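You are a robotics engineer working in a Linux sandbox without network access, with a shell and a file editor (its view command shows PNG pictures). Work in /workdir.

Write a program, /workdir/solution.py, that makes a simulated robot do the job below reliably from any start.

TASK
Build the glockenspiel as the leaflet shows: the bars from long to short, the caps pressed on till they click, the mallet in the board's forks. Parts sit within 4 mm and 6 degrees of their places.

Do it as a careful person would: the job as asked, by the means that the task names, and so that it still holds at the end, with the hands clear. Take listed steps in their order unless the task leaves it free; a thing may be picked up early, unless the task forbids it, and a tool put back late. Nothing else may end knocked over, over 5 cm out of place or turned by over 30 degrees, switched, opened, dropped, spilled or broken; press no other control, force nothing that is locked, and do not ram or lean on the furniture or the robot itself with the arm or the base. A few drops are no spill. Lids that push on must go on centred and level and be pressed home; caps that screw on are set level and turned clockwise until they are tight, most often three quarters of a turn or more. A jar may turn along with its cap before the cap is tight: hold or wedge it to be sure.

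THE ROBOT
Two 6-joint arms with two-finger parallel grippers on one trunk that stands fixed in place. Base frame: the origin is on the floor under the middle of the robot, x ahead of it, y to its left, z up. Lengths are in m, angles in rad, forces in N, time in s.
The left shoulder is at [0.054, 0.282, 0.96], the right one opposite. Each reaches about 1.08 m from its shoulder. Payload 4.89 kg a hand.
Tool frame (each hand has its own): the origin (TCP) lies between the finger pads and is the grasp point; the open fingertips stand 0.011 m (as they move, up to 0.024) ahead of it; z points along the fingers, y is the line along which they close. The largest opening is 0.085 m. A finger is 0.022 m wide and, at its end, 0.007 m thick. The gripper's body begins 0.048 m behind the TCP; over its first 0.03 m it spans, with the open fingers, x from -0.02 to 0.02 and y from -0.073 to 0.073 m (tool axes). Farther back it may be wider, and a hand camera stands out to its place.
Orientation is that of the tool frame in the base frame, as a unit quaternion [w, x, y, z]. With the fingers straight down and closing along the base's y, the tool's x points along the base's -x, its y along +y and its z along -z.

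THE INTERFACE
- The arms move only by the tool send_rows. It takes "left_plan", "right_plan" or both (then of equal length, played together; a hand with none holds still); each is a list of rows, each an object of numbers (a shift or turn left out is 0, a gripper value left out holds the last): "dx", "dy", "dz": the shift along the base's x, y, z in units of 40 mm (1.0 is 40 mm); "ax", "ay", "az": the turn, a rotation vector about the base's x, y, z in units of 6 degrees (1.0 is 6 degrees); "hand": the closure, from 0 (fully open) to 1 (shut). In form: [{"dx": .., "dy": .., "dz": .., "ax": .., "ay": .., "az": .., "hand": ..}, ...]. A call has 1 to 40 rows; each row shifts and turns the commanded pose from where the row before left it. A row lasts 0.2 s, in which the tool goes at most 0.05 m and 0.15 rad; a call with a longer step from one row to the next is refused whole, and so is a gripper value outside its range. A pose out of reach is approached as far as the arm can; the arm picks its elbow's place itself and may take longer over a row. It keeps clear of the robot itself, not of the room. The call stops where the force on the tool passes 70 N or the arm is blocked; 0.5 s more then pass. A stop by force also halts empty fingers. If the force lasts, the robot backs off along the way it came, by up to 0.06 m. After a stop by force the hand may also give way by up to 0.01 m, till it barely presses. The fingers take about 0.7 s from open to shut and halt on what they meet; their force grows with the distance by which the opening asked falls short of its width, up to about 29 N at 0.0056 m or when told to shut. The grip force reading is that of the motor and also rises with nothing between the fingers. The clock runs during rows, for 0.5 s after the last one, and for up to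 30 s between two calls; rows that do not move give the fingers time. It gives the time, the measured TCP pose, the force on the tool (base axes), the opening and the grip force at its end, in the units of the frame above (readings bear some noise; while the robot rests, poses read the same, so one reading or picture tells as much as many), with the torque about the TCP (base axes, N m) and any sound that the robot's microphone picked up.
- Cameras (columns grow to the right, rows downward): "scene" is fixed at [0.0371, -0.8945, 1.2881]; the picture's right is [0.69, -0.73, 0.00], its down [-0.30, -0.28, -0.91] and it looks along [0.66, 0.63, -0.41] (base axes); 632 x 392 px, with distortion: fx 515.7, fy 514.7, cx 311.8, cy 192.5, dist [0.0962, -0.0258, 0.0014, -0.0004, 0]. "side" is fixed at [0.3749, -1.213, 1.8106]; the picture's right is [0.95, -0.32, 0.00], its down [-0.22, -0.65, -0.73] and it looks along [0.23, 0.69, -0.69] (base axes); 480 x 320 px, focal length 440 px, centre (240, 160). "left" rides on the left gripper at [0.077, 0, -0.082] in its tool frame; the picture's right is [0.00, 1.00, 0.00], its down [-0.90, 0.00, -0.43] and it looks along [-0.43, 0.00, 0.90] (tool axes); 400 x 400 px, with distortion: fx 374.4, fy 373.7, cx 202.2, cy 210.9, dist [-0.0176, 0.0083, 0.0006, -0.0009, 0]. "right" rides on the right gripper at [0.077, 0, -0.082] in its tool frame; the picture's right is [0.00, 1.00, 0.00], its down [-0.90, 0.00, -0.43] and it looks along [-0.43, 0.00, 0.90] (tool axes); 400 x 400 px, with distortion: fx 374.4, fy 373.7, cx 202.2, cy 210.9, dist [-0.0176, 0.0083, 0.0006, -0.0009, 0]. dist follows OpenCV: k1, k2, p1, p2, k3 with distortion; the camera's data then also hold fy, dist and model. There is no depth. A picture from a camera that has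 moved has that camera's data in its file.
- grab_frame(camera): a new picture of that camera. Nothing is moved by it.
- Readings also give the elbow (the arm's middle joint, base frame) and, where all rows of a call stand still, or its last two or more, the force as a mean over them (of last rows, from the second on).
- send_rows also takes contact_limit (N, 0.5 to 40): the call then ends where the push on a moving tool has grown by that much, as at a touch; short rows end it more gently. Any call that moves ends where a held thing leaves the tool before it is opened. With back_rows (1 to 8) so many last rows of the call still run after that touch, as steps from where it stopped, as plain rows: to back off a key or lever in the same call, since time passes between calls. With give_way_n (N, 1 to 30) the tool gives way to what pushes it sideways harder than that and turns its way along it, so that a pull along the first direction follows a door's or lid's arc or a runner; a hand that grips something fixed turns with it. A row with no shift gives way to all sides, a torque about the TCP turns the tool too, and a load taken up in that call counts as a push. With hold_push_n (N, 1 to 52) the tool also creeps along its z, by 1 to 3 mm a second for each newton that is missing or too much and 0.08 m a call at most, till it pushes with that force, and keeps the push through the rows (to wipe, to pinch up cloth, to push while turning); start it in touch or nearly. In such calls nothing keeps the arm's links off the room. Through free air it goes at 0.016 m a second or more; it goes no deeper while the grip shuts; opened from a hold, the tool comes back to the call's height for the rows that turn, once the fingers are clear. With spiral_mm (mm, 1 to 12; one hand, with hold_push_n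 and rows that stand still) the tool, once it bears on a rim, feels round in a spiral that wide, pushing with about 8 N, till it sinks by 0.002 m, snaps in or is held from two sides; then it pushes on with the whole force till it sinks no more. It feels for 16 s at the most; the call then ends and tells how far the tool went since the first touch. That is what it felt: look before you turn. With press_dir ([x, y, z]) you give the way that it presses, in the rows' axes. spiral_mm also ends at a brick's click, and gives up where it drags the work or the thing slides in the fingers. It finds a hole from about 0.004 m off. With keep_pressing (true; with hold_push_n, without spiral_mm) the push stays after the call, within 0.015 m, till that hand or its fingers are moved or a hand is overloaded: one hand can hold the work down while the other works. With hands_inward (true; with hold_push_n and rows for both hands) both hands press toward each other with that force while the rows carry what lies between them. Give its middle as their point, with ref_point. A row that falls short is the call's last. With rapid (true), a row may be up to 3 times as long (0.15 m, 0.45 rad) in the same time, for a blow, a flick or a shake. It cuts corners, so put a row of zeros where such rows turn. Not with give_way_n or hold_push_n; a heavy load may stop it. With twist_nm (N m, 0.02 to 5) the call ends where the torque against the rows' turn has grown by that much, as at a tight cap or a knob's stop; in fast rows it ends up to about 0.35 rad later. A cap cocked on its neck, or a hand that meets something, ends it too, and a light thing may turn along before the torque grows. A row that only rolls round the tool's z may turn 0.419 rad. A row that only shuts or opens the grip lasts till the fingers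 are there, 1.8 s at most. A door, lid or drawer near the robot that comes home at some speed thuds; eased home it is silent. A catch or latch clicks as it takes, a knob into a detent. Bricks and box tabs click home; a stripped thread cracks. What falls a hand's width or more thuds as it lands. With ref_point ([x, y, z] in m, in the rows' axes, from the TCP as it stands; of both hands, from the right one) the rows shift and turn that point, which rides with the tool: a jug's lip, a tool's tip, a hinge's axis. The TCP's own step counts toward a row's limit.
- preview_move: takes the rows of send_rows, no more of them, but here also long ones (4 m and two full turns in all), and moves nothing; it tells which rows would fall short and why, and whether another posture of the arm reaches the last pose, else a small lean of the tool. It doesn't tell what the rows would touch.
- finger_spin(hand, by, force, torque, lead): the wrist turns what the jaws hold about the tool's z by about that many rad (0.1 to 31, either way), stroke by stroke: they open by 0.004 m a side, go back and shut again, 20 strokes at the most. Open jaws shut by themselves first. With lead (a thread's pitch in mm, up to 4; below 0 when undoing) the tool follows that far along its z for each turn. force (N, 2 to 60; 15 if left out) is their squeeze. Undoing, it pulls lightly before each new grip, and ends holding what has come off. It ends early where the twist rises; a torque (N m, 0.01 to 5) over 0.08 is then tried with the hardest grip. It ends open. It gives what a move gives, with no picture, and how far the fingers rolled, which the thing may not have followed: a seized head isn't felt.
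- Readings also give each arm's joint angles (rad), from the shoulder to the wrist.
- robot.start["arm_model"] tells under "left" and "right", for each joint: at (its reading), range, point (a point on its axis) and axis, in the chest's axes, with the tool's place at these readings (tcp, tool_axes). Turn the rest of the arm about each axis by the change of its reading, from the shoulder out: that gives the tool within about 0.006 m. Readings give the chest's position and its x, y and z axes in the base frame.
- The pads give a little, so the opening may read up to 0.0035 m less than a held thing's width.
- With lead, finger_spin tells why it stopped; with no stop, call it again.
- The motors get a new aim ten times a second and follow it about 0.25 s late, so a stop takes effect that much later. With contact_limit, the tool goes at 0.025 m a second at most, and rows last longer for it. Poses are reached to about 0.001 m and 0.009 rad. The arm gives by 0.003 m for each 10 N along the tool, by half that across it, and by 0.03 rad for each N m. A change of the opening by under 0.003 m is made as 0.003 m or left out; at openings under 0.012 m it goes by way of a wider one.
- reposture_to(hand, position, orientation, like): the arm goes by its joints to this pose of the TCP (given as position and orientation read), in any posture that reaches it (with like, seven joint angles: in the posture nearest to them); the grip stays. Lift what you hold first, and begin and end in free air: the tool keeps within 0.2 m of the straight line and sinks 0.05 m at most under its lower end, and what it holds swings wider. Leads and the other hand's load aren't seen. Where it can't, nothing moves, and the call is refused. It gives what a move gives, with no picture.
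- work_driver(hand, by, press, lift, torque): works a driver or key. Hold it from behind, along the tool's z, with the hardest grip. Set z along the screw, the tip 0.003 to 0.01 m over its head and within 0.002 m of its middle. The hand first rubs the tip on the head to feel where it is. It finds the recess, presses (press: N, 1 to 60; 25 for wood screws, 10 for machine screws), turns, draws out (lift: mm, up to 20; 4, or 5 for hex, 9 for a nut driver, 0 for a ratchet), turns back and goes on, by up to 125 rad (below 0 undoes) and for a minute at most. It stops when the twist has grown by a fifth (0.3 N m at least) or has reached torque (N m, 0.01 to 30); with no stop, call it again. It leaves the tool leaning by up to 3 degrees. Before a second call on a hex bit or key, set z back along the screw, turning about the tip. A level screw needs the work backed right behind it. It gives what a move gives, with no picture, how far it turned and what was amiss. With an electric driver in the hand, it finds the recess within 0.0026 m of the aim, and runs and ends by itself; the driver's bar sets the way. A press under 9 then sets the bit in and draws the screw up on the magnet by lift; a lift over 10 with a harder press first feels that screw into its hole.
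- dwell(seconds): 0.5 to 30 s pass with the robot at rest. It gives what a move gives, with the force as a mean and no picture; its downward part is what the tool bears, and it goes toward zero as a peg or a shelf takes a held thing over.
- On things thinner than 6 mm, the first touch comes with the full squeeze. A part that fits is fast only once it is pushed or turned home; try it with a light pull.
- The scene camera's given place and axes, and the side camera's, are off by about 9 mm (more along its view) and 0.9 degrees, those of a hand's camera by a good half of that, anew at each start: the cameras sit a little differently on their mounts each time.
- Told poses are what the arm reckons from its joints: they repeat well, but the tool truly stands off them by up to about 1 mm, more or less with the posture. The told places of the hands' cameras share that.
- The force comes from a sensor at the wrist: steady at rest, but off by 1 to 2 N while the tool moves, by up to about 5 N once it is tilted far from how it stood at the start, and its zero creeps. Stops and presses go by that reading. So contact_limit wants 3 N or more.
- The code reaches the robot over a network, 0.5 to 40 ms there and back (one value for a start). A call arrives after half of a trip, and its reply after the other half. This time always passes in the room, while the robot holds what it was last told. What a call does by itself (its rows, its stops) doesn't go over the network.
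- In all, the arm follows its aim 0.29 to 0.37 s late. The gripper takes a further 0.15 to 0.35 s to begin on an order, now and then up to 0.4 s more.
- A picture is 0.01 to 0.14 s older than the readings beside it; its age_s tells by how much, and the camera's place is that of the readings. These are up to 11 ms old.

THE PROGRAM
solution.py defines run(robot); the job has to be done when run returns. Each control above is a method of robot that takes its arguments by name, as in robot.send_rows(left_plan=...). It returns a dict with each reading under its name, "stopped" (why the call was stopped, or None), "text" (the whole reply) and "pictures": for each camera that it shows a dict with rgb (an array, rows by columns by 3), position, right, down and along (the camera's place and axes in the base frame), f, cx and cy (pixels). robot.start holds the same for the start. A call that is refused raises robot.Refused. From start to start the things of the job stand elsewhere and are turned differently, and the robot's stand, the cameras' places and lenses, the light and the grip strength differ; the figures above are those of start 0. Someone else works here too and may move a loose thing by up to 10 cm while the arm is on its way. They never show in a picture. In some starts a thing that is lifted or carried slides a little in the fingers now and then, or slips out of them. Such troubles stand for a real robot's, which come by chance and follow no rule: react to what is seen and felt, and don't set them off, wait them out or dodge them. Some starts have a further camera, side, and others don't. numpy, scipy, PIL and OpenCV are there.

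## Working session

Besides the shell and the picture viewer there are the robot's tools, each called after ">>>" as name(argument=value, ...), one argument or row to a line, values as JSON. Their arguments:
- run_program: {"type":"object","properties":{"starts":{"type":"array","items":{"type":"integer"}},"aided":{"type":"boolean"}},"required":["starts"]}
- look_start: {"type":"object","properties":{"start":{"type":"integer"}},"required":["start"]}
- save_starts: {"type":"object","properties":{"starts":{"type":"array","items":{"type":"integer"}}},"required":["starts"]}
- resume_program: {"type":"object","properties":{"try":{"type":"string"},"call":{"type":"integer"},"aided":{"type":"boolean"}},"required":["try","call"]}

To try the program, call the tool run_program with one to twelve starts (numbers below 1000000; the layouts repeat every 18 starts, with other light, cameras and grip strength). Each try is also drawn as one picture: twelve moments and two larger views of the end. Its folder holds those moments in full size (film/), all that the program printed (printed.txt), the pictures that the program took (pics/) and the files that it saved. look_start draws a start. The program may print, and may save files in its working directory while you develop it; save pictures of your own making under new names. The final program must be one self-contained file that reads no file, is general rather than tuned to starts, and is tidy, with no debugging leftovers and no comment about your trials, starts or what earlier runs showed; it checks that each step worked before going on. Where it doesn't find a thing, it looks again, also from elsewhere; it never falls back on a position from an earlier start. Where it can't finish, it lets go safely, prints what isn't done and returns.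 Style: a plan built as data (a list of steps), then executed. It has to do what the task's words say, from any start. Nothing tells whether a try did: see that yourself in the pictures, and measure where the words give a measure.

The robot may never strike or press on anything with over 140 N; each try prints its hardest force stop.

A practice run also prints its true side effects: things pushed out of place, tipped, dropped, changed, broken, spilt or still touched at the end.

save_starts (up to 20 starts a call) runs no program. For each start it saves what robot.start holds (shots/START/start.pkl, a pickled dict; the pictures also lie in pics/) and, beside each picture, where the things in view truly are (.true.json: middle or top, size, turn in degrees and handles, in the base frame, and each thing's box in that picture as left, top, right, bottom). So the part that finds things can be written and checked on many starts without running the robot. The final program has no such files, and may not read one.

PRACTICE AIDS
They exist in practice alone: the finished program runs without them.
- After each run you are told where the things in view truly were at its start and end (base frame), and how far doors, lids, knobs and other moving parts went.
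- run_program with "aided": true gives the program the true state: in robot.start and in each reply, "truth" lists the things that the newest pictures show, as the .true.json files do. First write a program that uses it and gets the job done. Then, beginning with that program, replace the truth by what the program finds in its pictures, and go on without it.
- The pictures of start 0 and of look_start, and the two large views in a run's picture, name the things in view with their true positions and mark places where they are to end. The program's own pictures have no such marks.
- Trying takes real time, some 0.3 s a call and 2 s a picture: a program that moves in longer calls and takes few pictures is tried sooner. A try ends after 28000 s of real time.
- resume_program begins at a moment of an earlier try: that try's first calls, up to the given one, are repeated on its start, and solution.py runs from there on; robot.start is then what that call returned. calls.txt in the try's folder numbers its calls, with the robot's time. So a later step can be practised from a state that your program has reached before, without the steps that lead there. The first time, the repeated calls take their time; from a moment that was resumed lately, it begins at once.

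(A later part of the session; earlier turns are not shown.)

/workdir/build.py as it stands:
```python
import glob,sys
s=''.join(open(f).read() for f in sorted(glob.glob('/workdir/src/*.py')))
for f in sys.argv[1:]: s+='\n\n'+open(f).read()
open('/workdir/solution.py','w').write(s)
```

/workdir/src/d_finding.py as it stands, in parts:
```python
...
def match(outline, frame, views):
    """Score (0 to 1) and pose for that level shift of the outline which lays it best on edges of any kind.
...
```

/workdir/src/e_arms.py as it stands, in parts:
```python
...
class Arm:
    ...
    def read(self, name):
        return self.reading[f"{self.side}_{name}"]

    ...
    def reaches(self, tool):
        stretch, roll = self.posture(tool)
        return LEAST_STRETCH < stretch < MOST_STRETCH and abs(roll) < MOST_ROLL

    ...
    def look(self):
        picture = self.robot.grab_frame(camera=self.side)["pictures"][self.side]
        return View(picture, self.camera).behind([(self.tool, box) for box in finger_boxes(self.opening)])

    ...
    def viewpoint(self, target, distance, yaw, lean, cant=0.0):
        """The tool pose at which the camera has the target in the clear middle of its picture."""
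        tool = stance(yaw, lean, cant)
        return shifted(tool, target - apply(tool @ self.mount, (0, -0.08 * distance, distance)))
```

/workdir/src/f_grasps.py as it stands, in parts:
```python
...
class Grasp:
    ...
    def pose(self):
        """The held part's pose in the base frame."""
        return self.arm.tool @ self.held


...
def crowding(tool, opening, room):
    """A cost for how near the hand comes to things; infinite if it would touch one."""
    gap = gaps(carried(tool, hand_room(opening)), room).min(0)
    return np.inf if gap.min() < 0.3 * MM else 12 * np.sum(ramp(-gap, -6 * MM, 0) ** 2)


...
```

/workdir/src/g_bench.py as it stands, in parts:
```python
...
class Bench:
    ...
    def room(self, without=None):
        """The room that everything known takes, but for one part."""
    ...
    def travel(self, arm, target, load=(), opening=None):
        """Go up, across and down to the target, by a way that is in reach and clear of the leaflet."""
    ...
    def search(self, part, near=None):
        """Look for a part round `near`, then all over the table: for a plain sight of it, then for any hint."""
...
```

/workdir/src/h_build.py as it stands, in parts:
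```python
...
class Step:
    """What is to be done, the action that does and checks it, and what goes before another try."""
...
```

```bash
cd /workdir && cat src/b_parts.py
```

```text
# ---------------------------------------------------------------- the kit
# The board's frame has x from the long bars to the short ones and y from the forks to the back.
# Every other part has x along its length. Origins lie in the undersides; the mallet's is on its axis.

BAR_COLOURS = ("red", "orange", "yellow", "green", "teal", "blue", "purple", "pink")
BOARD_TOP, FELT_TOP, BAR_TOP, CAP_TOP = 9.5, 21.5, 5.0, 13.0
BARS_TOP = BOARD_TOP + FELT_TOP + BAR_TOP
BAR_PITCH, BAR_MIDDLE = 32.0, 17.8
RAIL_SPREAD, RAIL_SLANT = 37.5, 3.32 * DEG
PEG_X, FORK_X, FORK_Y = 136.0, 55.0, -95.0
PIN_TOPS = {"red": 38.0, "green": 32.0}
PIN_XS = [(index - 3.5) * BAR_PITCH / np.cos(RAIL_SLANT) for index in range(8)]
HALF_TURNS = (0.0, np.pi)
BALL, STICK_RADIUS = np.array([91 * MM, 0, 0]), 3.5 * MM
CAP_MIDDLE = CAP_TOP / 2 * MM * UP
ON_ITS_SIDE = pose((0, FELT_TOP * MM, 8 * MM), (np.pi / 2, 0, 0))  # a fallen rail, its felt at the origin, facing -y


def mm(*values):
    return np.array(values, float) * MM


@dataclass
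class Patch:
    """A coloured face by which a part is told from above, and the part's poses relative to it."""
    colour: str
    length: float
    width: float
    height: float
    lies: tuple = (pose(),)
    least: float = 0.25


@dataclass
class Hold:
    """How a part is taken: its width between the pads, the heights that they cover, and the choices left."""
    width: float
    low: float
    high: float
    offsets: tuple = (0.0,)
    turns: tuple = HALF_TURNS


@dataclass(eq=False)
class Part:
    """A part of the kit.

    `seat` is its place on the board, `rests` are heights over the table at which it may lie, and
    `rack` is the boxes of what it lies on at the first of them. `side_outline` shows when it has fallen over.
    """
    kind: str
    name: str
    outline: list
    boxes: list
    patches: list
    hold: Hold = None
    seat: np.ndarray = None
    rests: tuple = (0.0,)
    rack: tuple = ()
    side_outline: list = None
    pose: np.ndarray = None
    rack_pose: np.ndarray = None
    handled: bool = False
    face_down: bool = False
    flips: int = 0
    fitted: bool = False

    def fallen(self, frame):
        return self.kind == "rail" and tilt_of(frame) > 45 * DEG

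    def room(self, frame=None):
        return [(self.pose if frame is None else frame, box) for box in self.boxes]


def make_board():
    forks = [mm((x - 5, x + 5), (FORK_Y - 9, FORK_Y + 9), (0, 31)) for x in (-FORK_X, FORK_X)]
    return Part("board", "board", [Slab(*mm(310, 225, 0, BOARD_TOP), "warm", bevel=2.3 * MM)],
                [mm((-155, 155), (-112.5, 112.5), (0, BOARD_TOP))] + forks, [Patch("wood", *mm(310, 225, BOARD_TOP))])


def make_rail(colour, side):
    """The rail with this felt, at the back (side 1) or the front (side -1)."""
    top = PIN_TOPS[colour]
    outline = [Slab(*mm(254.4, 15.05, 19.8, FELT_TOP), colour)]
    outline += [Hole(mm(x, 0, 20), 4.75 * MM) for x in (-136.2, 136.2)]
    outline += [Pin(mm(x, 0, top), FELT_TOP * MM, colour) for x in PIN_XS]
    boxes = [mm((-147, 147), (-8, 8), (0, FELT_TOP))] + [mm((x - 2, x + 2), (-2, 2), (0, top)) for x in PIN_XS]
    pins = [Rod(mm(x, 0, FELT_TOP + 1), mm(x, 0, top - 3), 2 * MM, "any") for x in PIN_XS]
    fallen = [turned(pose(), turn) @ ON_ITS_SIDE for turn in HALF_TURNS]
    patches = [Patch(colour, *mm(254, 16, FELT_TOP)), Patch("thin " + colour, *mm(254, 9, 15), fallen, 0.04)]
    return Part("rail", f"{colour} rail", outline, boxes, patches, Hold(*mm(16, 7, 20), offsets=mm(0, -30, -60)),
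                level(mm(0, BAR_MIDDLE + side * RAIL_SPREAD, BOARD_TOP), -side * RAIL_SLANT), mm(0, BOARD_TOP),
                side_outline=[Flank("thin " + colour), Piece(pins, [(pose(), boxes[0])])])


def pin_place(index):
    """Where bar number `index` lies along the board, and how far its holes are from its middle (mm)."""
    x = (index - 3.5) * BAR_PITCH
    return x, RAIL_SPREAD - x * np.tan(RAIL_SLANT)


def make_bar(index):
    colour, length = BAR_COLOURS[index], 159.4 - 6.72 * index
    x, hole = pin_place(index)
    outline = [Slab(*mm(length, 25, 0, BAR_TOP), colour, blur=0.016)]
    outline += [Hole(mm(end * hole, 0, BAR_TOP), 3 * MM) for end in (-1, 1)]
    return Part("bar", f"{colour} bar", outline, [mm((-length / 2, length / 2), (-12.5, 12.5), (0, BAR_TOP))],
                [Patch(colour, *mm(length, 25, BAR_TOP))], Hold(*mm(25, -1.5, BAR_TOP), offsets=mm(0, -0.37 * length)),
                level(mm(x, BAR_MIDDLE, BOARD_TOP + FELT_TOP), np.pi / 2), mm(12, 0, BOARD_TOP + FELT_TOP, 42),
                [mm((x - 5, x + 5), (-45, 45), (-12, 0)) for x in (-20, 20)])


def make_cap(index):
    x, hole = pin_place(index)
    return Part("cap", f"{BAR_COLOURS[index]} bar's cap", [Drum(*mm(6.5, CAP_TOP, 1.7))],
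                [mm((-6.5, 6.5), (-6.5, 6.5), (0, CAP_TOP))], [Patch("black", *mm(13, 13, CAP_TOP / 2))],
                Hold(*mm(13, 3, CAP_TOP), turns=np.arange(24) * 15 * DEG),
                level(mm(x, BAR_MIDDLE + hole, BARS_TOP)), mm(0, BOARD_TOP, BARS_TOP))


def tipped(cap_pose, angle):
    """A cap's pose, turned about the y axis through its middle."""
    return cap_pose @ pose(CAP_MIDDLE, (0, angle, 0)) @ pose(-CAP_MIDDLE)


def make_mallet():
    outline = [Ball(BALL, 11 * MM, "red")]
    boxes = [mm((-102, 80), (-3.5, 3.5), (-3.5, 3.5)), mm((80, 102), (-11, 11), (-11, 11))]
    rack = [mm((-70, 70), (-18, 18), (-22, -17))] + [mm((x - 8, x + 8), (-9, 9), (-22, 8)) for x in (-FORK_X, FORK_X)]
    return Part("mallet", "mallet", outline, boxes, [Patch("red", *mm(22, 22, 0), [pose(-BALL)])],
                Hold(*mm(7, -6, 6), mm(32, 20), (0.0,)), level(mm(0, FORK_Y, 25.7)), mm(21.5, 11, BARS_TOP + 11), rack)


# ---------------------------------------------------------------- the hand

FULL_OPENING = 85 * MM
PAD_HALF, PAD_LENGTH = 11 * MM, 38 * MM
BODY_BOXES = [mm((-20, 20), (-73, 73), (-78, -48)), mm((-55, 60), (-45, 45), (-170, -68)),
              mm((60, 108), (-18, 18), (-115, -68)), mm((-60, 120), (-70, 70), (-300, -185))]


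def tip_reach(opening):
    """How far the fingertips stand ahead of the TCP."""
    return np.interp(opening / MM, (17, 25, 34, 42, 59, 85), (24.0, 23.7, 23.0, 22.0, 19.0, 11.0)) * MM


def finger_boxes(opening):
    """Boxes (x, y and z ranges in the tool frame) round the pads, their carriers and the links."""
    gap, tip = opening / 2 / MM, tip_reach(opening) / MM
    one_side = [((-11, 11), (gap, gap + 7.5), (tip - 38, tip)),
                ((-8, 8), (gap + 7, gap + 15), (tip - 38, tip - 9)),
                ((-14, 14), (gap, gap + 20), (tip - 55, tip - 36)),
                ((-14, 14), (gap + 15, gap + 45), (tip - 70, tip - 42))]
    return [mm(x, (sign * y[0], sign * y[1]), z) for x, y, z in one_side for sign in (-1, 1)]


@dataclass
class Pads:
    """The edges of the two finger pads, in the tool frame, that the hand's camera sees against the ground."""
    opening: float

    def edges(self, eye):
        tip = tip_reach(self.opening) / MM
        for side in (-1, 1):
            y = side * self.opening / 2 / MM
            yield line(mm(-11, y, tip - 20), mm(-11, y, tip - 4), (-1, 0, 0), "dark")
            yield line(mm(-7, y, tip), mm(7, y, tip), UP, "dark")
            yield line(mm(10.2, y + side, tip - 1.6), mm(10.2, y + side * 6.5, tip - 1.6), UP, "dark")


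def hand_room(opening):
    return [(np.eye(4), box) for box in finger_boxes(opening) + BODY_BOXES]


def stance(yaw, lean=0.0, cant=0.0):
    """The tool's turn with the fingers down, leaning ahead along `yaw` and canted sideways; the camera is behind."""
    return level((0, 0, 0), yaw) @ pose(turn=(cant, 0, 0)) @ pose(turn=(0, np.pi - lean, 0))
```

```bash
cd /workdir && cat > d_peek.py <<'E'
def make_plan(bench,builder):
    def peek():
        arm=bench.arms[1]; c=bench.board.pose[:3,3]
        for tgt,d,yaw,lean,cant in [((0.84,-0.2,0.735),0.25,0,0,-50),((0.84,-0.2,0.735),0.25,0,0,50),((0.84,-0.2,0.735),0.25,80,65,0),((0.88,-0.2,0.735),0.25,90,75,0),((0.8,-0.12,0.735),0.25,0,70,0),((1.08,-0.2,0.73),0.35,70,70,0),((1.05,-0.25,0.73),0.35,50,60,0)]:
            tool=arm.viewpoint(np.array(tgt),d,yaw*DEG,lean*DEG,cant*DEG)
            ok=arm.reaches(tool),crowding(tool,FULL_OPENING,bench.room())
            print(tgt,yaw,lean,cant,ok)
            if ok[0] and ok[1]<np.inf:
                try:
                    bench.travel(arm,tool,opening=FULL_OPENING); arm.look()
                except Trouble as t: print(t)
    return [Step('peek',peek)]
E
python3 mkresume.py 039_start148 "fit the pink bar's cap" 1 d_peek.py
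```

```text
039_start148 call 569
```

>>> resume_program(
  try="039_start148",
  call=581,
)

```text
start 148: the program ran to its end; ended at 911 s after 7 calls; force stops 0; side effects: none; picture: runs/041_start148/film.png
truly, at the start (base frame, m): glockenspiel board middle [0.856, -0.088, 0.735], turned 90.0 degrees; red felted rail middle [0.821, -0.284, 0.739], turned 2.0 degrees; green felted rail middle [0.965, -0.393, 0.736], turned -1.0 degrees; red bar middle [0.732, 0.267, 0.734], turned -90.0 degrees; orange bar middle [0.924, 0.18, 0.734], turned -109.0 degrees; yellow bar middle [0.731, 0.157, 0.734], turned -90.0 degrees; green bar middle [0.96, 0.284, 0.734], turned -109.0 degrees; teal bar middle [0.906, 0.128, 0.734], turned -109.0 degrees; blue bar middle [0.732, 0.322, 0.734], turned -90.0 degrees; purple bar middle [0.942, 0.232, 0.734], turned -109.0 degrees; pink bar middle [0.731, 0.212, 0.734], turned -90.0 degrees; mallet middle [0.679, -0.019, 0.741], turned -74.0 degrees; pin cap middle [0.668, -0.334, 0.726], turned -75.0 degrees; pin cap middle [0.789, -0.383, 0.726], turned -106.0 degrees; pin cap middle [0.832, -0.428, 0.726], turned 32.0 degrees; pin cap middle [0.694, -0.187, 0.726], turned -60.0 degrees
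truly, at the end (base frame, m): glockenspiel board middle [0.855, -0.086, 0.735], turned 90.0 degrees; red felted rail middle [0.799, -0.086, 0.748], turned 87.0 degrees; green felted rail middle [0.874, -0.085, 0.745], turned 93.0 degrees; red bar middle [0.836, -0.198, 0.753], turned -90.0 degrees; orange bar middle [0.836, -0.165, 0.753], turned -90.0 degrees; yellow bar middle [0.836, -0.133, 0.753], turned -89.0 degrees; green bar middle [0.835, -0.101, 0.753], turned -89.0 degrees; teal bar middle [0.836, -0.069, 0.753], turned -90.0 degrees; blue bar middle [0.835, -0.038, 0.753], turned -90.0 degrees; purple bar middle [0.836, -0.005, 0.753], turned -90.0 degrees; pink bar middle [0.835, 0.026, 0.753], turned -90.0 degrees; mallet middle [0.679, -0.019, 0.741], turned -74.0 degrees; pin cap middle [0.795, -0.166, 0.763], turned -30.0 degrees; pin cap middle [0.796, -0.134, 0.763], turned -61.0 degrees; pin cap middle [0.8, -0.07, 0.763], turned 110.0 degrees; pin cap middle [0.793, -0.198, 0.763], turned -45.0 degrees
(0.84, -0.2, 0.735) 0 0 -50 (np.False_, np.float64(0.0))
(0.84, -0.2, 0.735) 0 0 50 (np.True_, np.float64(0.0))
(0.84, -0.2, 0.735) 80 65 0 (np.True_, inf)
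(0.88, -0.2, 0.735) 90 75 0 (np.True_, inf)
(0.8, -0.12, 0.735) 0 70 0 (np.True_, inf)
(1.08, -0.2, 0.73) 70 70 0 (np.True_, inf)
(1.05, -0.25, 0.73) 50 60 0 (np.True_, np.float64(0.24270575936033773))
```

```bash
cd /workdir && python3 - <<'E'
import cv2,glob,numpy as np
fs=sorted(glob.glob('/workdir/runs/041_start148/pics/*right.png'))[-2:]
ims=[cv2.resize(np.clip(255*(cv2.imread(f)/255.)**0.6,0,255).astype(np.uint8),None,fx=2,fy=2,interpolation=cv2.INTER_CUBIC) for f in fs]
cv2.imwrite('/workdir/v/a.png',np.hstack(ims))
E
```

```text
(no output)
```

View /workdir/v/a.png

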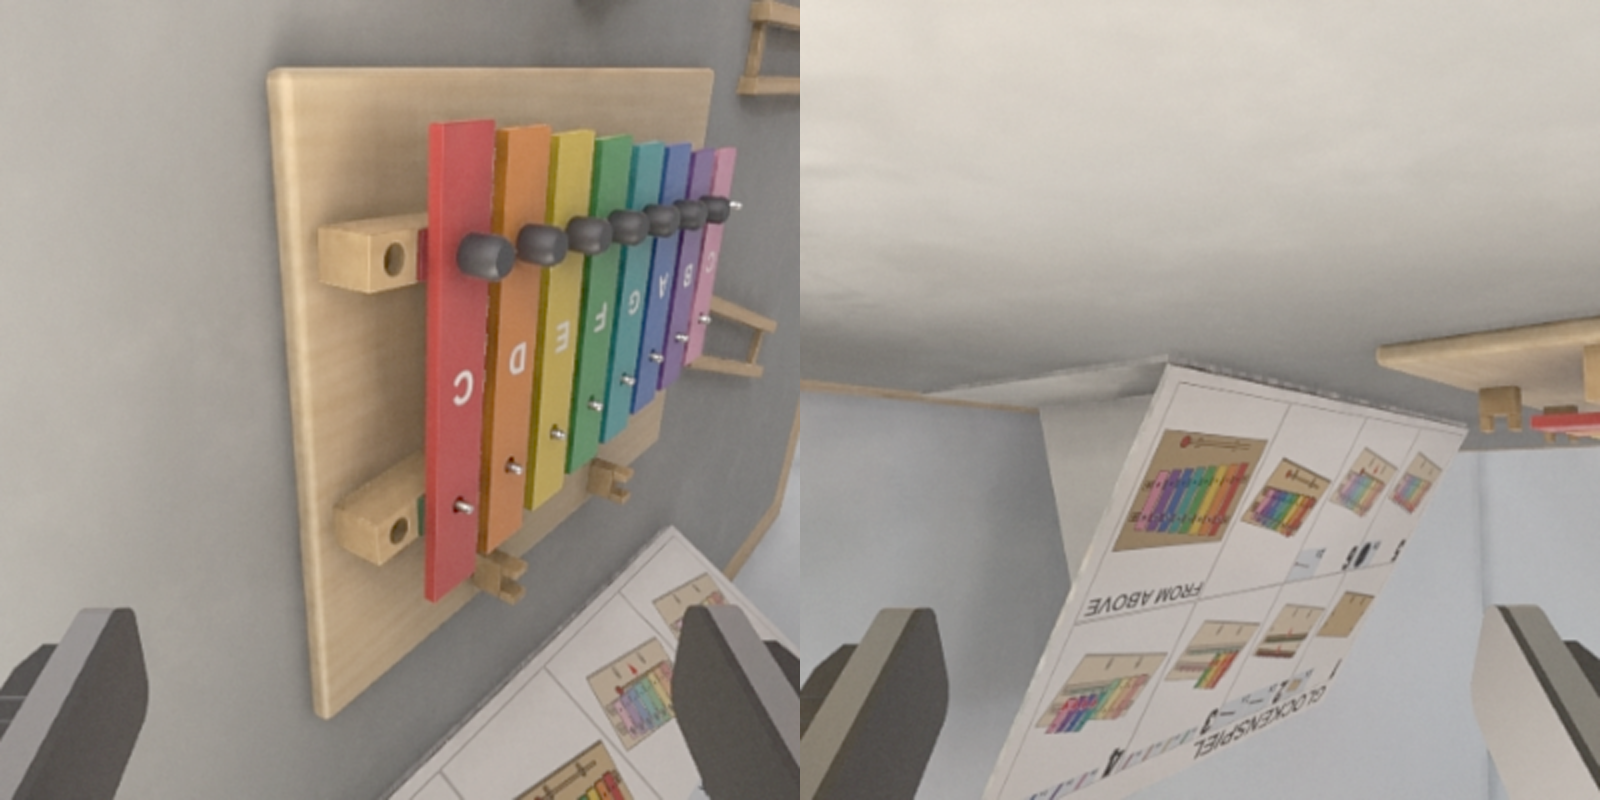

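```bash
cd /workdir && cat > t71.py <<'E'
import glob,re,numpy as np
n=0
for d in sorted(glob.glob('runs/03[0-9]_*')):
    try: L=open(d+'/log.txt').read().split('\n')
    except: continue
    n+=1
    step=''
    for i,l in enumerate(L):
        if l.startswith('STEP'): step=l
        if l.startswith('TROUBLE') and ('slipped' in l or "isn't in the hand" in l) and 'cap' in step:
            j=i-1
            while not re.match(r'\s+#\d+ ',L[j]): j-=1
            p=np.array(re.search(r'\[([^\]]*)\] F',L[j]).group(1).split(),float)
            k=j-1
            while not re.match(r'\s+#\d+ ',L[k]): k-=1
            p0=np.array(re.search(r'\[([^\]]*)\] F',L[k]).group(1).split(),float)
            res='?'
            for m in L[i+1:i+600]:
                if m.startswith('hole_end'):
                    q=np.array(re.search(r'\(([^|]*)\|',m).group(1).split(),float); res='%4.0f mm z%.0f %s'%(np.hypot(*(q-p)[:2]),q[2],m.split('|')[1][:30]); break
                if m.startswith('STEP'): break
            print(d[5:],step[13:25],L[j].split()[1],'moved %3.0f z%.0f'%(np.hypot(*(p-p0)[:2]),p[2]),res)
print(n)
E
python3 t71.py
```

```text
032_start111 cap 1 after  _align moved   0 z833  356 mm z720 y0.0 t0.0) [0. 0. 1.]
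032_start111 cap 2 after  _align moved   0 z834   22 mm z756 y0.0 t0.0) [0. 0. 1.]
032_start111 cap 3 after  _align moved   0 z832   51 mm z756 y0.0 t0.0) [0. 0. 1.]
032_start111 cap 4 after  _align moved   0 z831   39 mm z756 y0.0 t0.0) [0. 0. 1.]
032_start111 cap 5 after  _align moved   0 z826   51 mm z720 y0.0 t0.0) [0. 0. 1.]
032_start111 cap 8 after  _align moved   0 z831   68 mm z726 y150.0 t90.0) [-0.87  0.5   0.
032_start112 cap 1 after  _align moved   0 z824   83 mm z726 y-90.0 t90.0) [-0. -1. -0.]
032_start112 cap 2 after  _align moved   0 z829   63 mm z732 y180.0 t180.0) [ 0.  0. -1.]
032_start112 cap 3 after  _align moved   0 z825   42 mm z726 y120.0 t90.0) [-0.5   0.87  0.
032_start112 cap 3 after  travel moved  69 z779 ?
032_start112 cap 6 after  _align moved   0 z828   48 mm z729 y0.0 t0.0) [0. 0. 1.]
032_start112 cap 7 after  _align moved   0 z833   28 mm z762 y90.0 t90.0) [0. 1. 0.]
032_start113 cap 1 after  _align moved   0 z826  107 mm z726 y135.0 t90.0) [-0.71  0.71  0.
032_start113 cap 1 after  travel moved   1 z810   66 mm z720 y0.0 t0.0) [0. 0. 1.]
032_start113 cap 2 after  _align moved   0 z830   50 mm z756 y0.0 t0.0) [0. 0. 1.]
032_start113 cap 3 after  _align moved   0 z833   18 mm z755 y0.0 t0.0) [0. 0. 1.]
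032_start113 cap 4 after  _align moved   0 z832   48 mm z756 y0.0 t0.0) [0. 0. 1.]
032_start113 cap 5 after  _align moved   0 z823   56 mm z720 y0.0 t0.0) [0. 0. 1.]
032_start113 cap 6 after  _align moved   0 z824   94 mm z720 y0.0 t0.0) [0. 0. 1.]
032_start113 cap 7 after  _align moved   0 z823   42 mm z720 y0.0 t0.0) [0. 0. 1.]
032_start113 cap 8 after  _align moved   0 z833  333 mm z732 y180.0 t180.0) [ 0.  0. -1.]
032_start114 cap 1 after  _align moved   1 z835   20 mm z769 y180.0 t180.0) [ 0.  0. -1.]
032_start114 cap 4 after  _align moved   0 z830   53 mm z756 y0.0 t0.0) [0. 0. 1.]
035_start118 orange bar's travel moved 111 z816   86 mm z726 y15.0 t90.0) [0.97 0.26 0.  ]
035_start119 green bar's  travel moved 135 z817  127 mm z726 y-150.0 t90.0) [-0.87 -0.5  -0
035_start125 pink bar's c travel moved 230 z823   49 mm z726 y180.0 t90.0) [-1.  0. -0.]
038_start137 pink bar's c travel moved 116 z816   53 mm z727 y30.0 t90.0) [0.87 0.5  0.  ]
039_start147 pink bar's c travel moved 244 z827  131 mm z726 y-165.0 t90.0) [-0.97 -0.26 -0
039_start148 teal bar's c travel moved 211 z823   59 mm z729 y0.0 t0.0) [0. 0. 1.]
039_start148 purple bar's travel moved 112 z814  208 mm z726 y-120.0 t90.0) [-0.5  -0.87 -0
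039_start148 pink bar's c travel moved 173 z817 ?
039_start148 pink bar's c travel moved 304 z815 ?
039_start150 teal bar's c travel moved  89 z816  102 mm z732 y180.0 t180.0) [ 0.  0. -1.]
039_start155 orange bar's travel moved 182 z821   54 mm z736 y-30.0 t90.0) [ 0.87 -0.5  -0.
57
```

```bash
cd /workdir && cat src/f_turning.py && grep -h "Trying\|Leaving\|To be" runs/03[5789]_*/printed.txt | sed -E 's/(red|orange|yellow|green|teal|blue|purple|pink) //g' | sort | uniq -c | sort -rn
```

```text
# ---------------------------------------------------------------- turning a part that lies wrong
# It is taken at one lean of the tool and laid down at another; the difference turns it. Each pair of leans
# has its cost. Like leans only move it, to where the arm gets at it better.

CAP_LEANS = [(-55, 35, 0), (35, -55, 5), (-45, 35, 10), (-40, 35, 20), (30, -45, 25),
             (0, 0, 200), (15, 15, 200), (30, 15, 200), (30, 30, 200)]
RAIL_LEANS = [(8, -65, 0), (0, -68, 15), (0, 0, 200)]
BAR_LEANS = [(25, -75, 5), (35, -65, 0), (-35, 65, 10), (-45, 55, 10)]
# The piece of the table that has to be free for it, ahead and to the sides of the tool.
CLEARINGS = {"cap": mm((-20, 20), (-20, 20), (0, 20)), "rail": mm((-15, 15), (-152, 152), (0, 30)),
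             "bar": mm((-110, 100), (-20, 20), (0, 30))}


@dataclass
class Turning:
    """Its cost, the width between the pads, the tool's pose at the part, and its path in a clearing's frame."""
    cost: float
    width: float
    pick: np.ndarray
    path: list


def with_point_at(tool, point, place):
    """The tool, shifted to have a point of its own frame at this place."""
    return shifted(tool, place - apply(tool, point))


def touching_down(tool, load, x=0.0):
    """The tool, shifted to have the lowest edge of a box that it holds on the ground, at this x."""
    frame, box = load
    points = apply(tool @ frame, corners(box))
    return shifted(tool, (x, 0, -MM) - points[points[:, 2].argsort()[:2]].mean(0))


def cap_turnings(cap):
    """A cap is turned by about a quarter turn toward upright."""
    middle, top = apply(cap.pose, CAP_MIDDLE), cap.pose[:3, 2]
    along = np.arctan2(top[1], top[0])
    for first, second, cost in CAP_LEANS:
        lean, aside = first * DEG, first / 55 * 5 * MM
        depth = (5.3 * MM - (PAD_HALF - abs(aside)) * abs(np.sin(lean))) / np.cos(lean)
        point = (aside, 0, tip_reach(cap.hold.width) - depth)
        drop = over(with_point_at(stance(0, second * DEG), point, CAP_MIDDLE), 1.5 * MM)
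        for turn in np.arange(12) * 30 * DEG if top[2] < -0.9 or first == second else HALF_TURNS:
            pick = with_point_at(stance(along + turn, lean), point, middle)
            if (drop @ inverse(pick) @ cap.pose)[2, 2] > top[2] - 0.3:
                yield Turning(cost + 100 * abs(np.sin(2 * turn)) * np.hypot(*top[:2]), cap.hold.width, pick, [drop])


def rail_turnings(rail):
    """A rail on its side is taken by two of its pins, and turned so far that it settles upright."""
    ground = rail.pose @ inverse(ON_ITS_SIDE)
    pins = Hold((PIN_XS[1] - PIN_XS[0] + 4) * MM, 0, 16 * MM)
    for (first, second, cost), pair, side in product(RAIL_LEANS, (0, -1, 1, -2, 2), (1, -1)):
        grip = grip_pose(pins, first * DEG, 0, 0, side * np.pi / 2, 0)
        front = apply(grip, [(x, 0, tip_reach(pins.width)) for x in (-PAD_HALF, PAD_HALF)])[:, 1].max()
        pick = ground @ shifted(grip, (pair * BAR_PITCH * MM, -1.3 * MM - front, 0))
        drop = touching_down(stance(0, second * DEG), rail.room(inverse(pick) @ rail.pose)[0])
        if side == 1 or first == second:
            yield Turning(cost + 15 * abs(pair), pins.width, pick, [over(drop, 1.5 * MM)])


def bar_turnings(bar):
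    """A bar is taken by one end and set on the other, leaning over; it then swivels between the pads till it lies."""
    half = bar.boxes[0][0, 1]
    for (first, second, cost), turn in product(BAR_LEANS, HALF_TURNS):
        way, reach = np.sign(first), 2 * half - 15 * MM
        pivot = np.array([way * (half - reach), 0, BAR_TOP / 2 * MM])
        grip = grip_pose(bar.hold, first * DEG, 0, pivot[0], 0, 0)
        pick, point = turned(bar.pose, turn) @ grip, apply(inverse(grip), pivot)
        touch = touching_down(stance(0, second * DEG), bar.room(inverse(grip))[0], -way * 0.1)
        foot = apply(touch, point) * (1, 1, 0)
        path = [with_point_at(stance(0, second * DEG * (1 - share)), point,
                              foot + reach * np.array([way * np.sin(share * np.pi / 2), 0, np.cos(share * np.pi / 2)]))
                for share in np.arange(1, 7) / 6]
        yield Turning(cost, bar.hold.width, pick, [touch] + [over(tool, 3 * MM) for tool in path])
    for (cost, shallow, way), turn in product(ways_to_hold(bar), HALF_TURNS):
        if shallow:
            grip = grip_pose(bar.hold, *way, floor=0)
            yield Turning(200 + cost, bar.hold.width, turned(bar.pose, turn) @ grip, [raised(grip, MM)])


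def plan_turning(part, clearings, arms, room):
    """The easiest grasp that turns the part in one of the clearings (cost and frame); None if there is none."""
    turnings = {"cap": cap_turnings, "rail": rail_turnings, "bar": bar_turnings}[part.kind](part)
    best_cost, best = np.inf, None
    for turning, arm, spare in product(sorted(turnings, key=lambda turning: turning.cost), arms, SPARES):
        opening, held = turning.width + spare, inverse(turning.pick) @ part.pose
        cost = turning.cost + strain(arm, turning.pick) + (SPARES[0] - spare) / MM
        if cost >= best_cost or (cost := cost + crowding(turning.pick, opening, room)) >= best_cost:
            continue
        top = (turning.path[-1] @ held)[:3, 2]
        for more, frame in clearings:
            path = [frame @ tool for tool in turning.path]
            total = cost + more + 40 * (np.hypot(*top[:2]) + frame[:3, :3] @ top @ heading(arm.bearing(frame[:3, 3])))
            if total < best_cost and (total := total + max(strain(arm, path[end]) for end in (0, -1))) < best_cost:
                total += max(crowding(tool, turning.width + RELEASE_SPARE, room) for tool in path)
                if total < best_cost:
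                    best_cost, best = total, Grasp(part, arm, held, turning.width, opening, path=path)
    return best


def way_out(middle, room):
    """The level shift that takes a hemmed-in cap farthest from what stands round it."""
    def freedom(shift):
        way = [(level(middle + share * shift), mm((-5, 5), (-5, 5), (0, 5))) for share in (0.15, 0.3, 0.6, 1)]
        return np.clip(gaps(way, around).min(1), -20 * MM, 15 * MM) @ (4, 3, 2, 1)

    around = [(frame, box) for frame, box in room if apply(frame, corners(box))[:, 2].max() > middle[2] - 4 * MM]
    return max((32 * MM * heading(yaw) for yaw in np.arange(24) * 15 * DEG), key=freedom)
     14 Trying to fit the bar: it slipped out of the fingers.
     11 Trying to fit the rail: it slipped out of the fingers.
     11 Trying to fit the bar's cap: it slipped out of the fingers.
      6 Trying to fit the bar: the bar doesn't lie in the hand as it should.
      6 Leaving a cap for later: the bar's cap is nowhere to be seen.
      5 Trying to fit the bar: the bar won't go on.
      5 Trying to fit the bar's cap: the bar's cap is nowhere to be seen.
      3 Trying to fit the bar's cap: the fingers didn't shut on the bar's cap.
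      2 Trying to fit the rail: the rail isn't in the hand.
      2 Trying to fit the mallet: the board isn't where it was.
      1 Trying to fit the rail: the rail won't go on.
      1 Trying to fit the mallet: the mallet doesn't sit right.
      1 Trying to fit the mallet: it slipped out of the fingers.
      1 Trying to fit the bar: the fingers didn't shut on the bar.
      1 Trying to fit the bar's cap: the bar's cap doesn't sit right.
      1 Trying to check the instrument: not seen in place: mallet.
```

```bash
cd /workdir && sed -n 5577,5591p runs/039_start148/log.txt | cut -c1-170; python3 margins.py 039 | tail -30
```

```text
hole_end (811.1 -1.9 761.9|y180.0 t90.0) [-1.  0. -0.]
examined #2984 (800.4 11.6 755.4|y-0.0 t0.0) 0.56 True
turning pink bar's cap (811.1 -1.9 761.9|y180.0 t90.0) [-1.  0. -0.] right pick (794.0 -1.9 782.6|y180.0 t145.0) drop (692.1 -408.0 743.7|y114.4 t125.0) (692.1 -408.0 743
   #2985 travel l n17  t5419 [ 438.4  452.7 1129.3] F [0.7, -1.0, 0.4] w84.8   
   #2986 travel r n19  t5424 [794.   -1.3 807.8] F [-2.6, -0.2, -1.8] w22.0   
   #2987 grab r n1  t5425 [794.9  -2.3 812.3] F [-2.4, 0.2, -1.4] w22.0   
   #2988 grab r n1 {'contact_limit': 5.0} t5426 [793.6  -2.3 782.9] F [-1.9, -0.1, -1.6] w22.0   
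   #2989 grab r n1  t5428 [793.9  -3.4 782.9] F [-2.3, -2.6, -1.4] w12.8   
   #2990 turn_over r n4  t5430 [794.   -2.3 838.1] F [-2.4, -1.4, -9.0] w13.2   
   #2991 travel r n26  t5434 [ 720.9 -297.   815.1] F [1.1, 0.0, -0.2] w0.0 the held thing left the tool;   
TROUBLE #2991 it slipped out of the fingers
STEP clear the hands after #2991
   #2992 travel r n13  t5439 [ 431.1 -499.7 1128.4] F [0.0, 0.3, -0.4] w84.8   
   #2993 travel l n3  t5440 [ 439.3  453.3 1130.2] F [0.3, -0.8, 0.3] w84.8   
real 4284 cpu 692
calibrate            n24   0.93 157 #9  | 0.95 146 #9  | 0.96 148 #9  | 0.97 148 #20 
confirm bar          n103  0.91 157 #137 red | 0.95 151 #139 red | 0.95 151 #158 orange | 0.95 153 #232 pink
confirm cap          n101  0.86 149 #266 red | 0.90 155 #466 yellow | 0.91 150 #533 purple | 0.92 148 #455 blue
confirm mallet       n12   1.00 146 #436 mallet | 1.00 147 #530 mallet | 1.00 147 #571 mallet | 1.00 149 #435 mallet
confirm rail         n32   0.82 155 #180 green | 0.89 152 #93 red | 0.92 147 #60 red | 0.94 152 #60 red
find_board           n12   0.98 148 #5  | 0.98 156 #5  | 0.99 153 #5  | 1.00 146 #5 
review bar           n88   0.96 153 #449 orange | 0.97 146 #459 teal | 0.97 147 #594 blue | 0.97 147 #594 purple
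review bar 1-off     n126  0.47 151 #469 purple a0 | 0.48 153 #449 yellow a1 | 0.50 154 #478 orange a1 | 0.51 151 #469 blue a0
review cap           n88   0.79 156 #470 purple | 0.85 147 #594 purple | 0.89 147 #594 blue | 0.89 153 #449 orange
review cap 1-off     n172  0.55 151 #469 pink a1 | 0.60 151 #469 purple a1 | 0.61 151 #469 blue a1 | 0.62 151 #469 teal a1
review mallet        n11   0.93 146 #459 mallet | 0.93 147 #594 mallet | 0.93 150 #598 mallet | 0.94 154 #478 mallet
review mallet 1-off  n20   0.73 157 #544 mallet a5 | 0.78 149 #459 mallet a5 | 0.78 156 #470 mallet a5 | 0.79 153 #449 mallet a4
seated bar           n96   0.92 154 #271 purple | 0.95 147 #265 pink | 0.95 149 #117 red | 0.95 152 #327 pink
seated bar 1-off     n153  0.48 151 #156 red a1 | 0.58 146 #166 yellow a0 | 0.59 154 #288 pink a2 | 0.60 150 #154 yellow a0
seated cap           n95   0.74 153 #266 red | 0.77 153 #397 purple | 0.82 156 #418 purple | 0.85 152 #367 orange
seated cap 1-off     n164  0.37 152 #499 pink a2 | 0.47 152 #367 orange a2 | 0.49 146 #430 pink a1 | 0.51 147 #308 orange a2
seated mallet        n13   0.41 147 #543 mallet | 0.49 147 #537 mallet | 1.00 146 #453 mallet | 1.00 147 #588 mallet
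seated mallet 1-off  n25   0.50 147 #537 mallet a5 | 0.62 150 #592 mallet a4 | 0.69 147 #543 mallet a5 | 0.70 149 #453 mallet a0
seated rail          n24   0.92 147 #93 red | 0.95 152 #136 red | 0.95 153 #100 green | 0.96 147 #110 green
seated rail 1-off    n41   0.33 153 #100 green a0 | 0.39 146 #112 green a2 | 0.48 147 #93 red a0 | 0.49 149 #96 green a2
see_held bar         n404  0.83 157 #141 red | 0.83 157 #149 red | 0.84 149 #126 orange | 0.84 157 #144 red
see_held cap         n305  0.55 150 #500 teal | 0.60 149 #273 red | 0.60 150 #497 teal | 0.60 152 #334 red
see_held mallet      n45   0.97 149 #450 mallet | 0.97 153 #438 mallet | 0.97 153 #440 mallet | 1.00 146 #440 mallet
see_held rail        n111  0.86 147 #77 red | 0.88 147 #90 red | 0.90 147 #80 red | 0.91 147 #64 red
track                n766  0.77 147 #413/17 | 0.84 149 #215/8 | 0.84 153 #443/20 | 0.86 157 #357/11
```

```bash
cd /workdir && cat > t72.py <<'E'
import glob,re,numpy as np,collections
S=collections.defaultdict(list)
for d in sorted(glob.glob('runs/03[5-9]_*')):
    try: L=[l for l in open(d+'/log.txt').read().split('\n') if re.match(r'\s+#\d+ |STEP',l)]
    except: continue
    for i,l in enumerate(L[:-4]):
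        if l.startswith('STEP'): step=l.split(' after')[0].split()[-1]
        if ' grab ' in l and ' grab ' in L[i+2] and ' grab ' in L[i+1] and 'F [' in L[i+3] and 'left the' not in L[i+3] and 'release' not in L[i+3]:
            f=[float(re.search(r'F \[([^\]]*)\]',m).group(1).split(',')[2]) for m in L[i:i+4]]
            S[step].append((f[0]-f[3],f[2]-f[0],d[5:],l.split()[0]))
for k,v in S.items():
    a=np.array([x[:2] for x in v]); print(k,len(v),'weight',np.percentile(a[:,0],[0,5,50,95,100]).round(1),'preload',np.percentile(a[:,1],[0,5,50,95,100]).round(1),sorted(v)[-3:])
E
python3 t72.py
```

```text
rail 102 weight [-0.1  0.5  1.3  1.9  2.6] preload [-1.3 -0.5  0.2  1.4  4.2] [(2.2, -0.19999999999999996, '037_start131', '#160'), (2.3, -0.9, '039_start153', '#81'), (2.6, 0.4, '039_start149', '#61')]
bar 381 weight [-0.1  0.4  1.   1.6  2.2] preload [-0.9 -0.5  0.2  0.9  1.3] [(2.1999999999999997, -0.7, '035_start123', '#173'), (2.2, -0.6000000000000001, '035_start125', '#168'), (2.2, -0.5, '037_start130', '#225')]
cap 385 weight [-0.6 -0.2  0.5  1.2  7.6] preload [-1.3 -0.5  0.2  0.8  1.7] [(2.0, -0.9, '038_start130', '#395'), (2.2, 0.4, '038_start142', '#338'), (7.6, 0.0, '039_start148', '#2987')]
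mallet 48 weight [-0.2  0.2  0.6  1.2  1.5] preload [-0.5 -0.4  0.1  0.7  0.8] [(1.2, 0.09999999999999998, '037_start130', '#511'), (1.4, -0.4, '037_start130', '#429'), (1.5, -0.5, '039_start147', '#531')]
```

```bash
cd /workdir && cat texam.py retrack.py edit.py; grep -n "def apart" -A4 src/a_kit.py
```

```text
# replay examine on recorded close views: python3 texam.py RUN
from retrack import *
import re,time
R=Run(sys.argv[1]); L=open(R.dir+'/log.txt').read().split('\n')
# triples of pictures taken at ~0.19 m: found by the camera's height
trip=[]; gs=sorted(R.png)
def aim(n):
    p=R.rec[n-1][2]['pictures']; p=list(p.values())[0]; T=told_pose(p); return apply(T,(0,-0.08*.19,.19))
i=0
while i<len(gs)-2:
    a=[aim(n) for n in gs[i:i+3]]
    if max(np.linalg.norm(x-a[0]) for x in a)<0.004 and a[0][2]<0.78: trip.append((gs[i:i+3],a[0])); i+=3
    else: i+=1
seen=[]
for calls,m in trip:
    if sum(apart(m,s)<0.006 for s in seen)>=1: continue
    seen.append(m); b=bench_at(R,calls[0]); side=list(R.rec[calls[0]-1][2]['pictures'])[0]; b.busy=b.arms[side=='right']
    vs=[mkview(R.pic(c),b.busy.camera) for c in calls]; b.tour=lambda *a:vs
    for c in b.loose_caps: c.pose=None
    cap=b.loose_caps[-1]; cap.pose=level(m-CAP_MIDDLE)
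    t=time.process_time(); ok=b.examine(cap); t=time.process_time()-t
    print(calls[0],np.round(m*1000),'%.1fs'%t,np.round(b.dbg[0],2),ok,np.round(apply(b.dbg[1],CAP_MIDDLE)*1000,1),np.round((cap.pose if ok else b.dbg[1])[:3,2],2))
from dev import *
class FR:
    def __init__(s,st): s.start=st
def bench_at(R,n):
    """bench in the state of the step in which call n lies"""
    S=pickle.load(open(R.dir+'/states.pkl','rb')); st=max((s for s in S.values() if s['n']<n),key=lambda s:s['n'])
    b=Bench(FR(R.start))
    for p,(po,fi,cl,ra,*_) in zip([b.board]+b.parts,st['parts']): p.pose,p.fitted,p.clicked,p.rack_pose=po,fi,cl,ra
    for a,(off,g,t,base,m) in zip(b.arms,st['arms']): a.camera.offset,a.camera.gains,a.table=off,g,t
    b.leaflet=st['leaflet']; b.stands=st['stands']; return b
def prepared(R,d):
    b=bench_at(R,d['n']); f=R.mk(d,False); side=[k for k in R.rec[d['n']-1][2]['pictures']]
    b.busy=b.arms[0 if side==['left'] else 1]
    b.board.pose=d['guess']
    for p,(o,po) in zip(b.parts,d['kids']): p.pose,p.fitted=po,True
    return b,f.views
def _p(f): return '/workdir/src/'+f+('' if f.endswith('.py') else '.py')
def sub(f,a,b,n=1):
    s=open(_p(f)).read(); assert a in s,(f,a); open(_p(f),'w').write(s.replace(a,b,n))
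def cut(f,a,b,new):
    s=open(_p(f)).read(); i=s.index(a); j=s.index(b,i) if b else len(s); open(_p(f),'w').write(s[:i]+new+s[j:])
75:def apart(a, b):
76-    """Distance between two places, seen from above."""
77-    return np.linalg.norm((np.asarray(a) - b)[..., :2], axis=-1)
78-
79-
```

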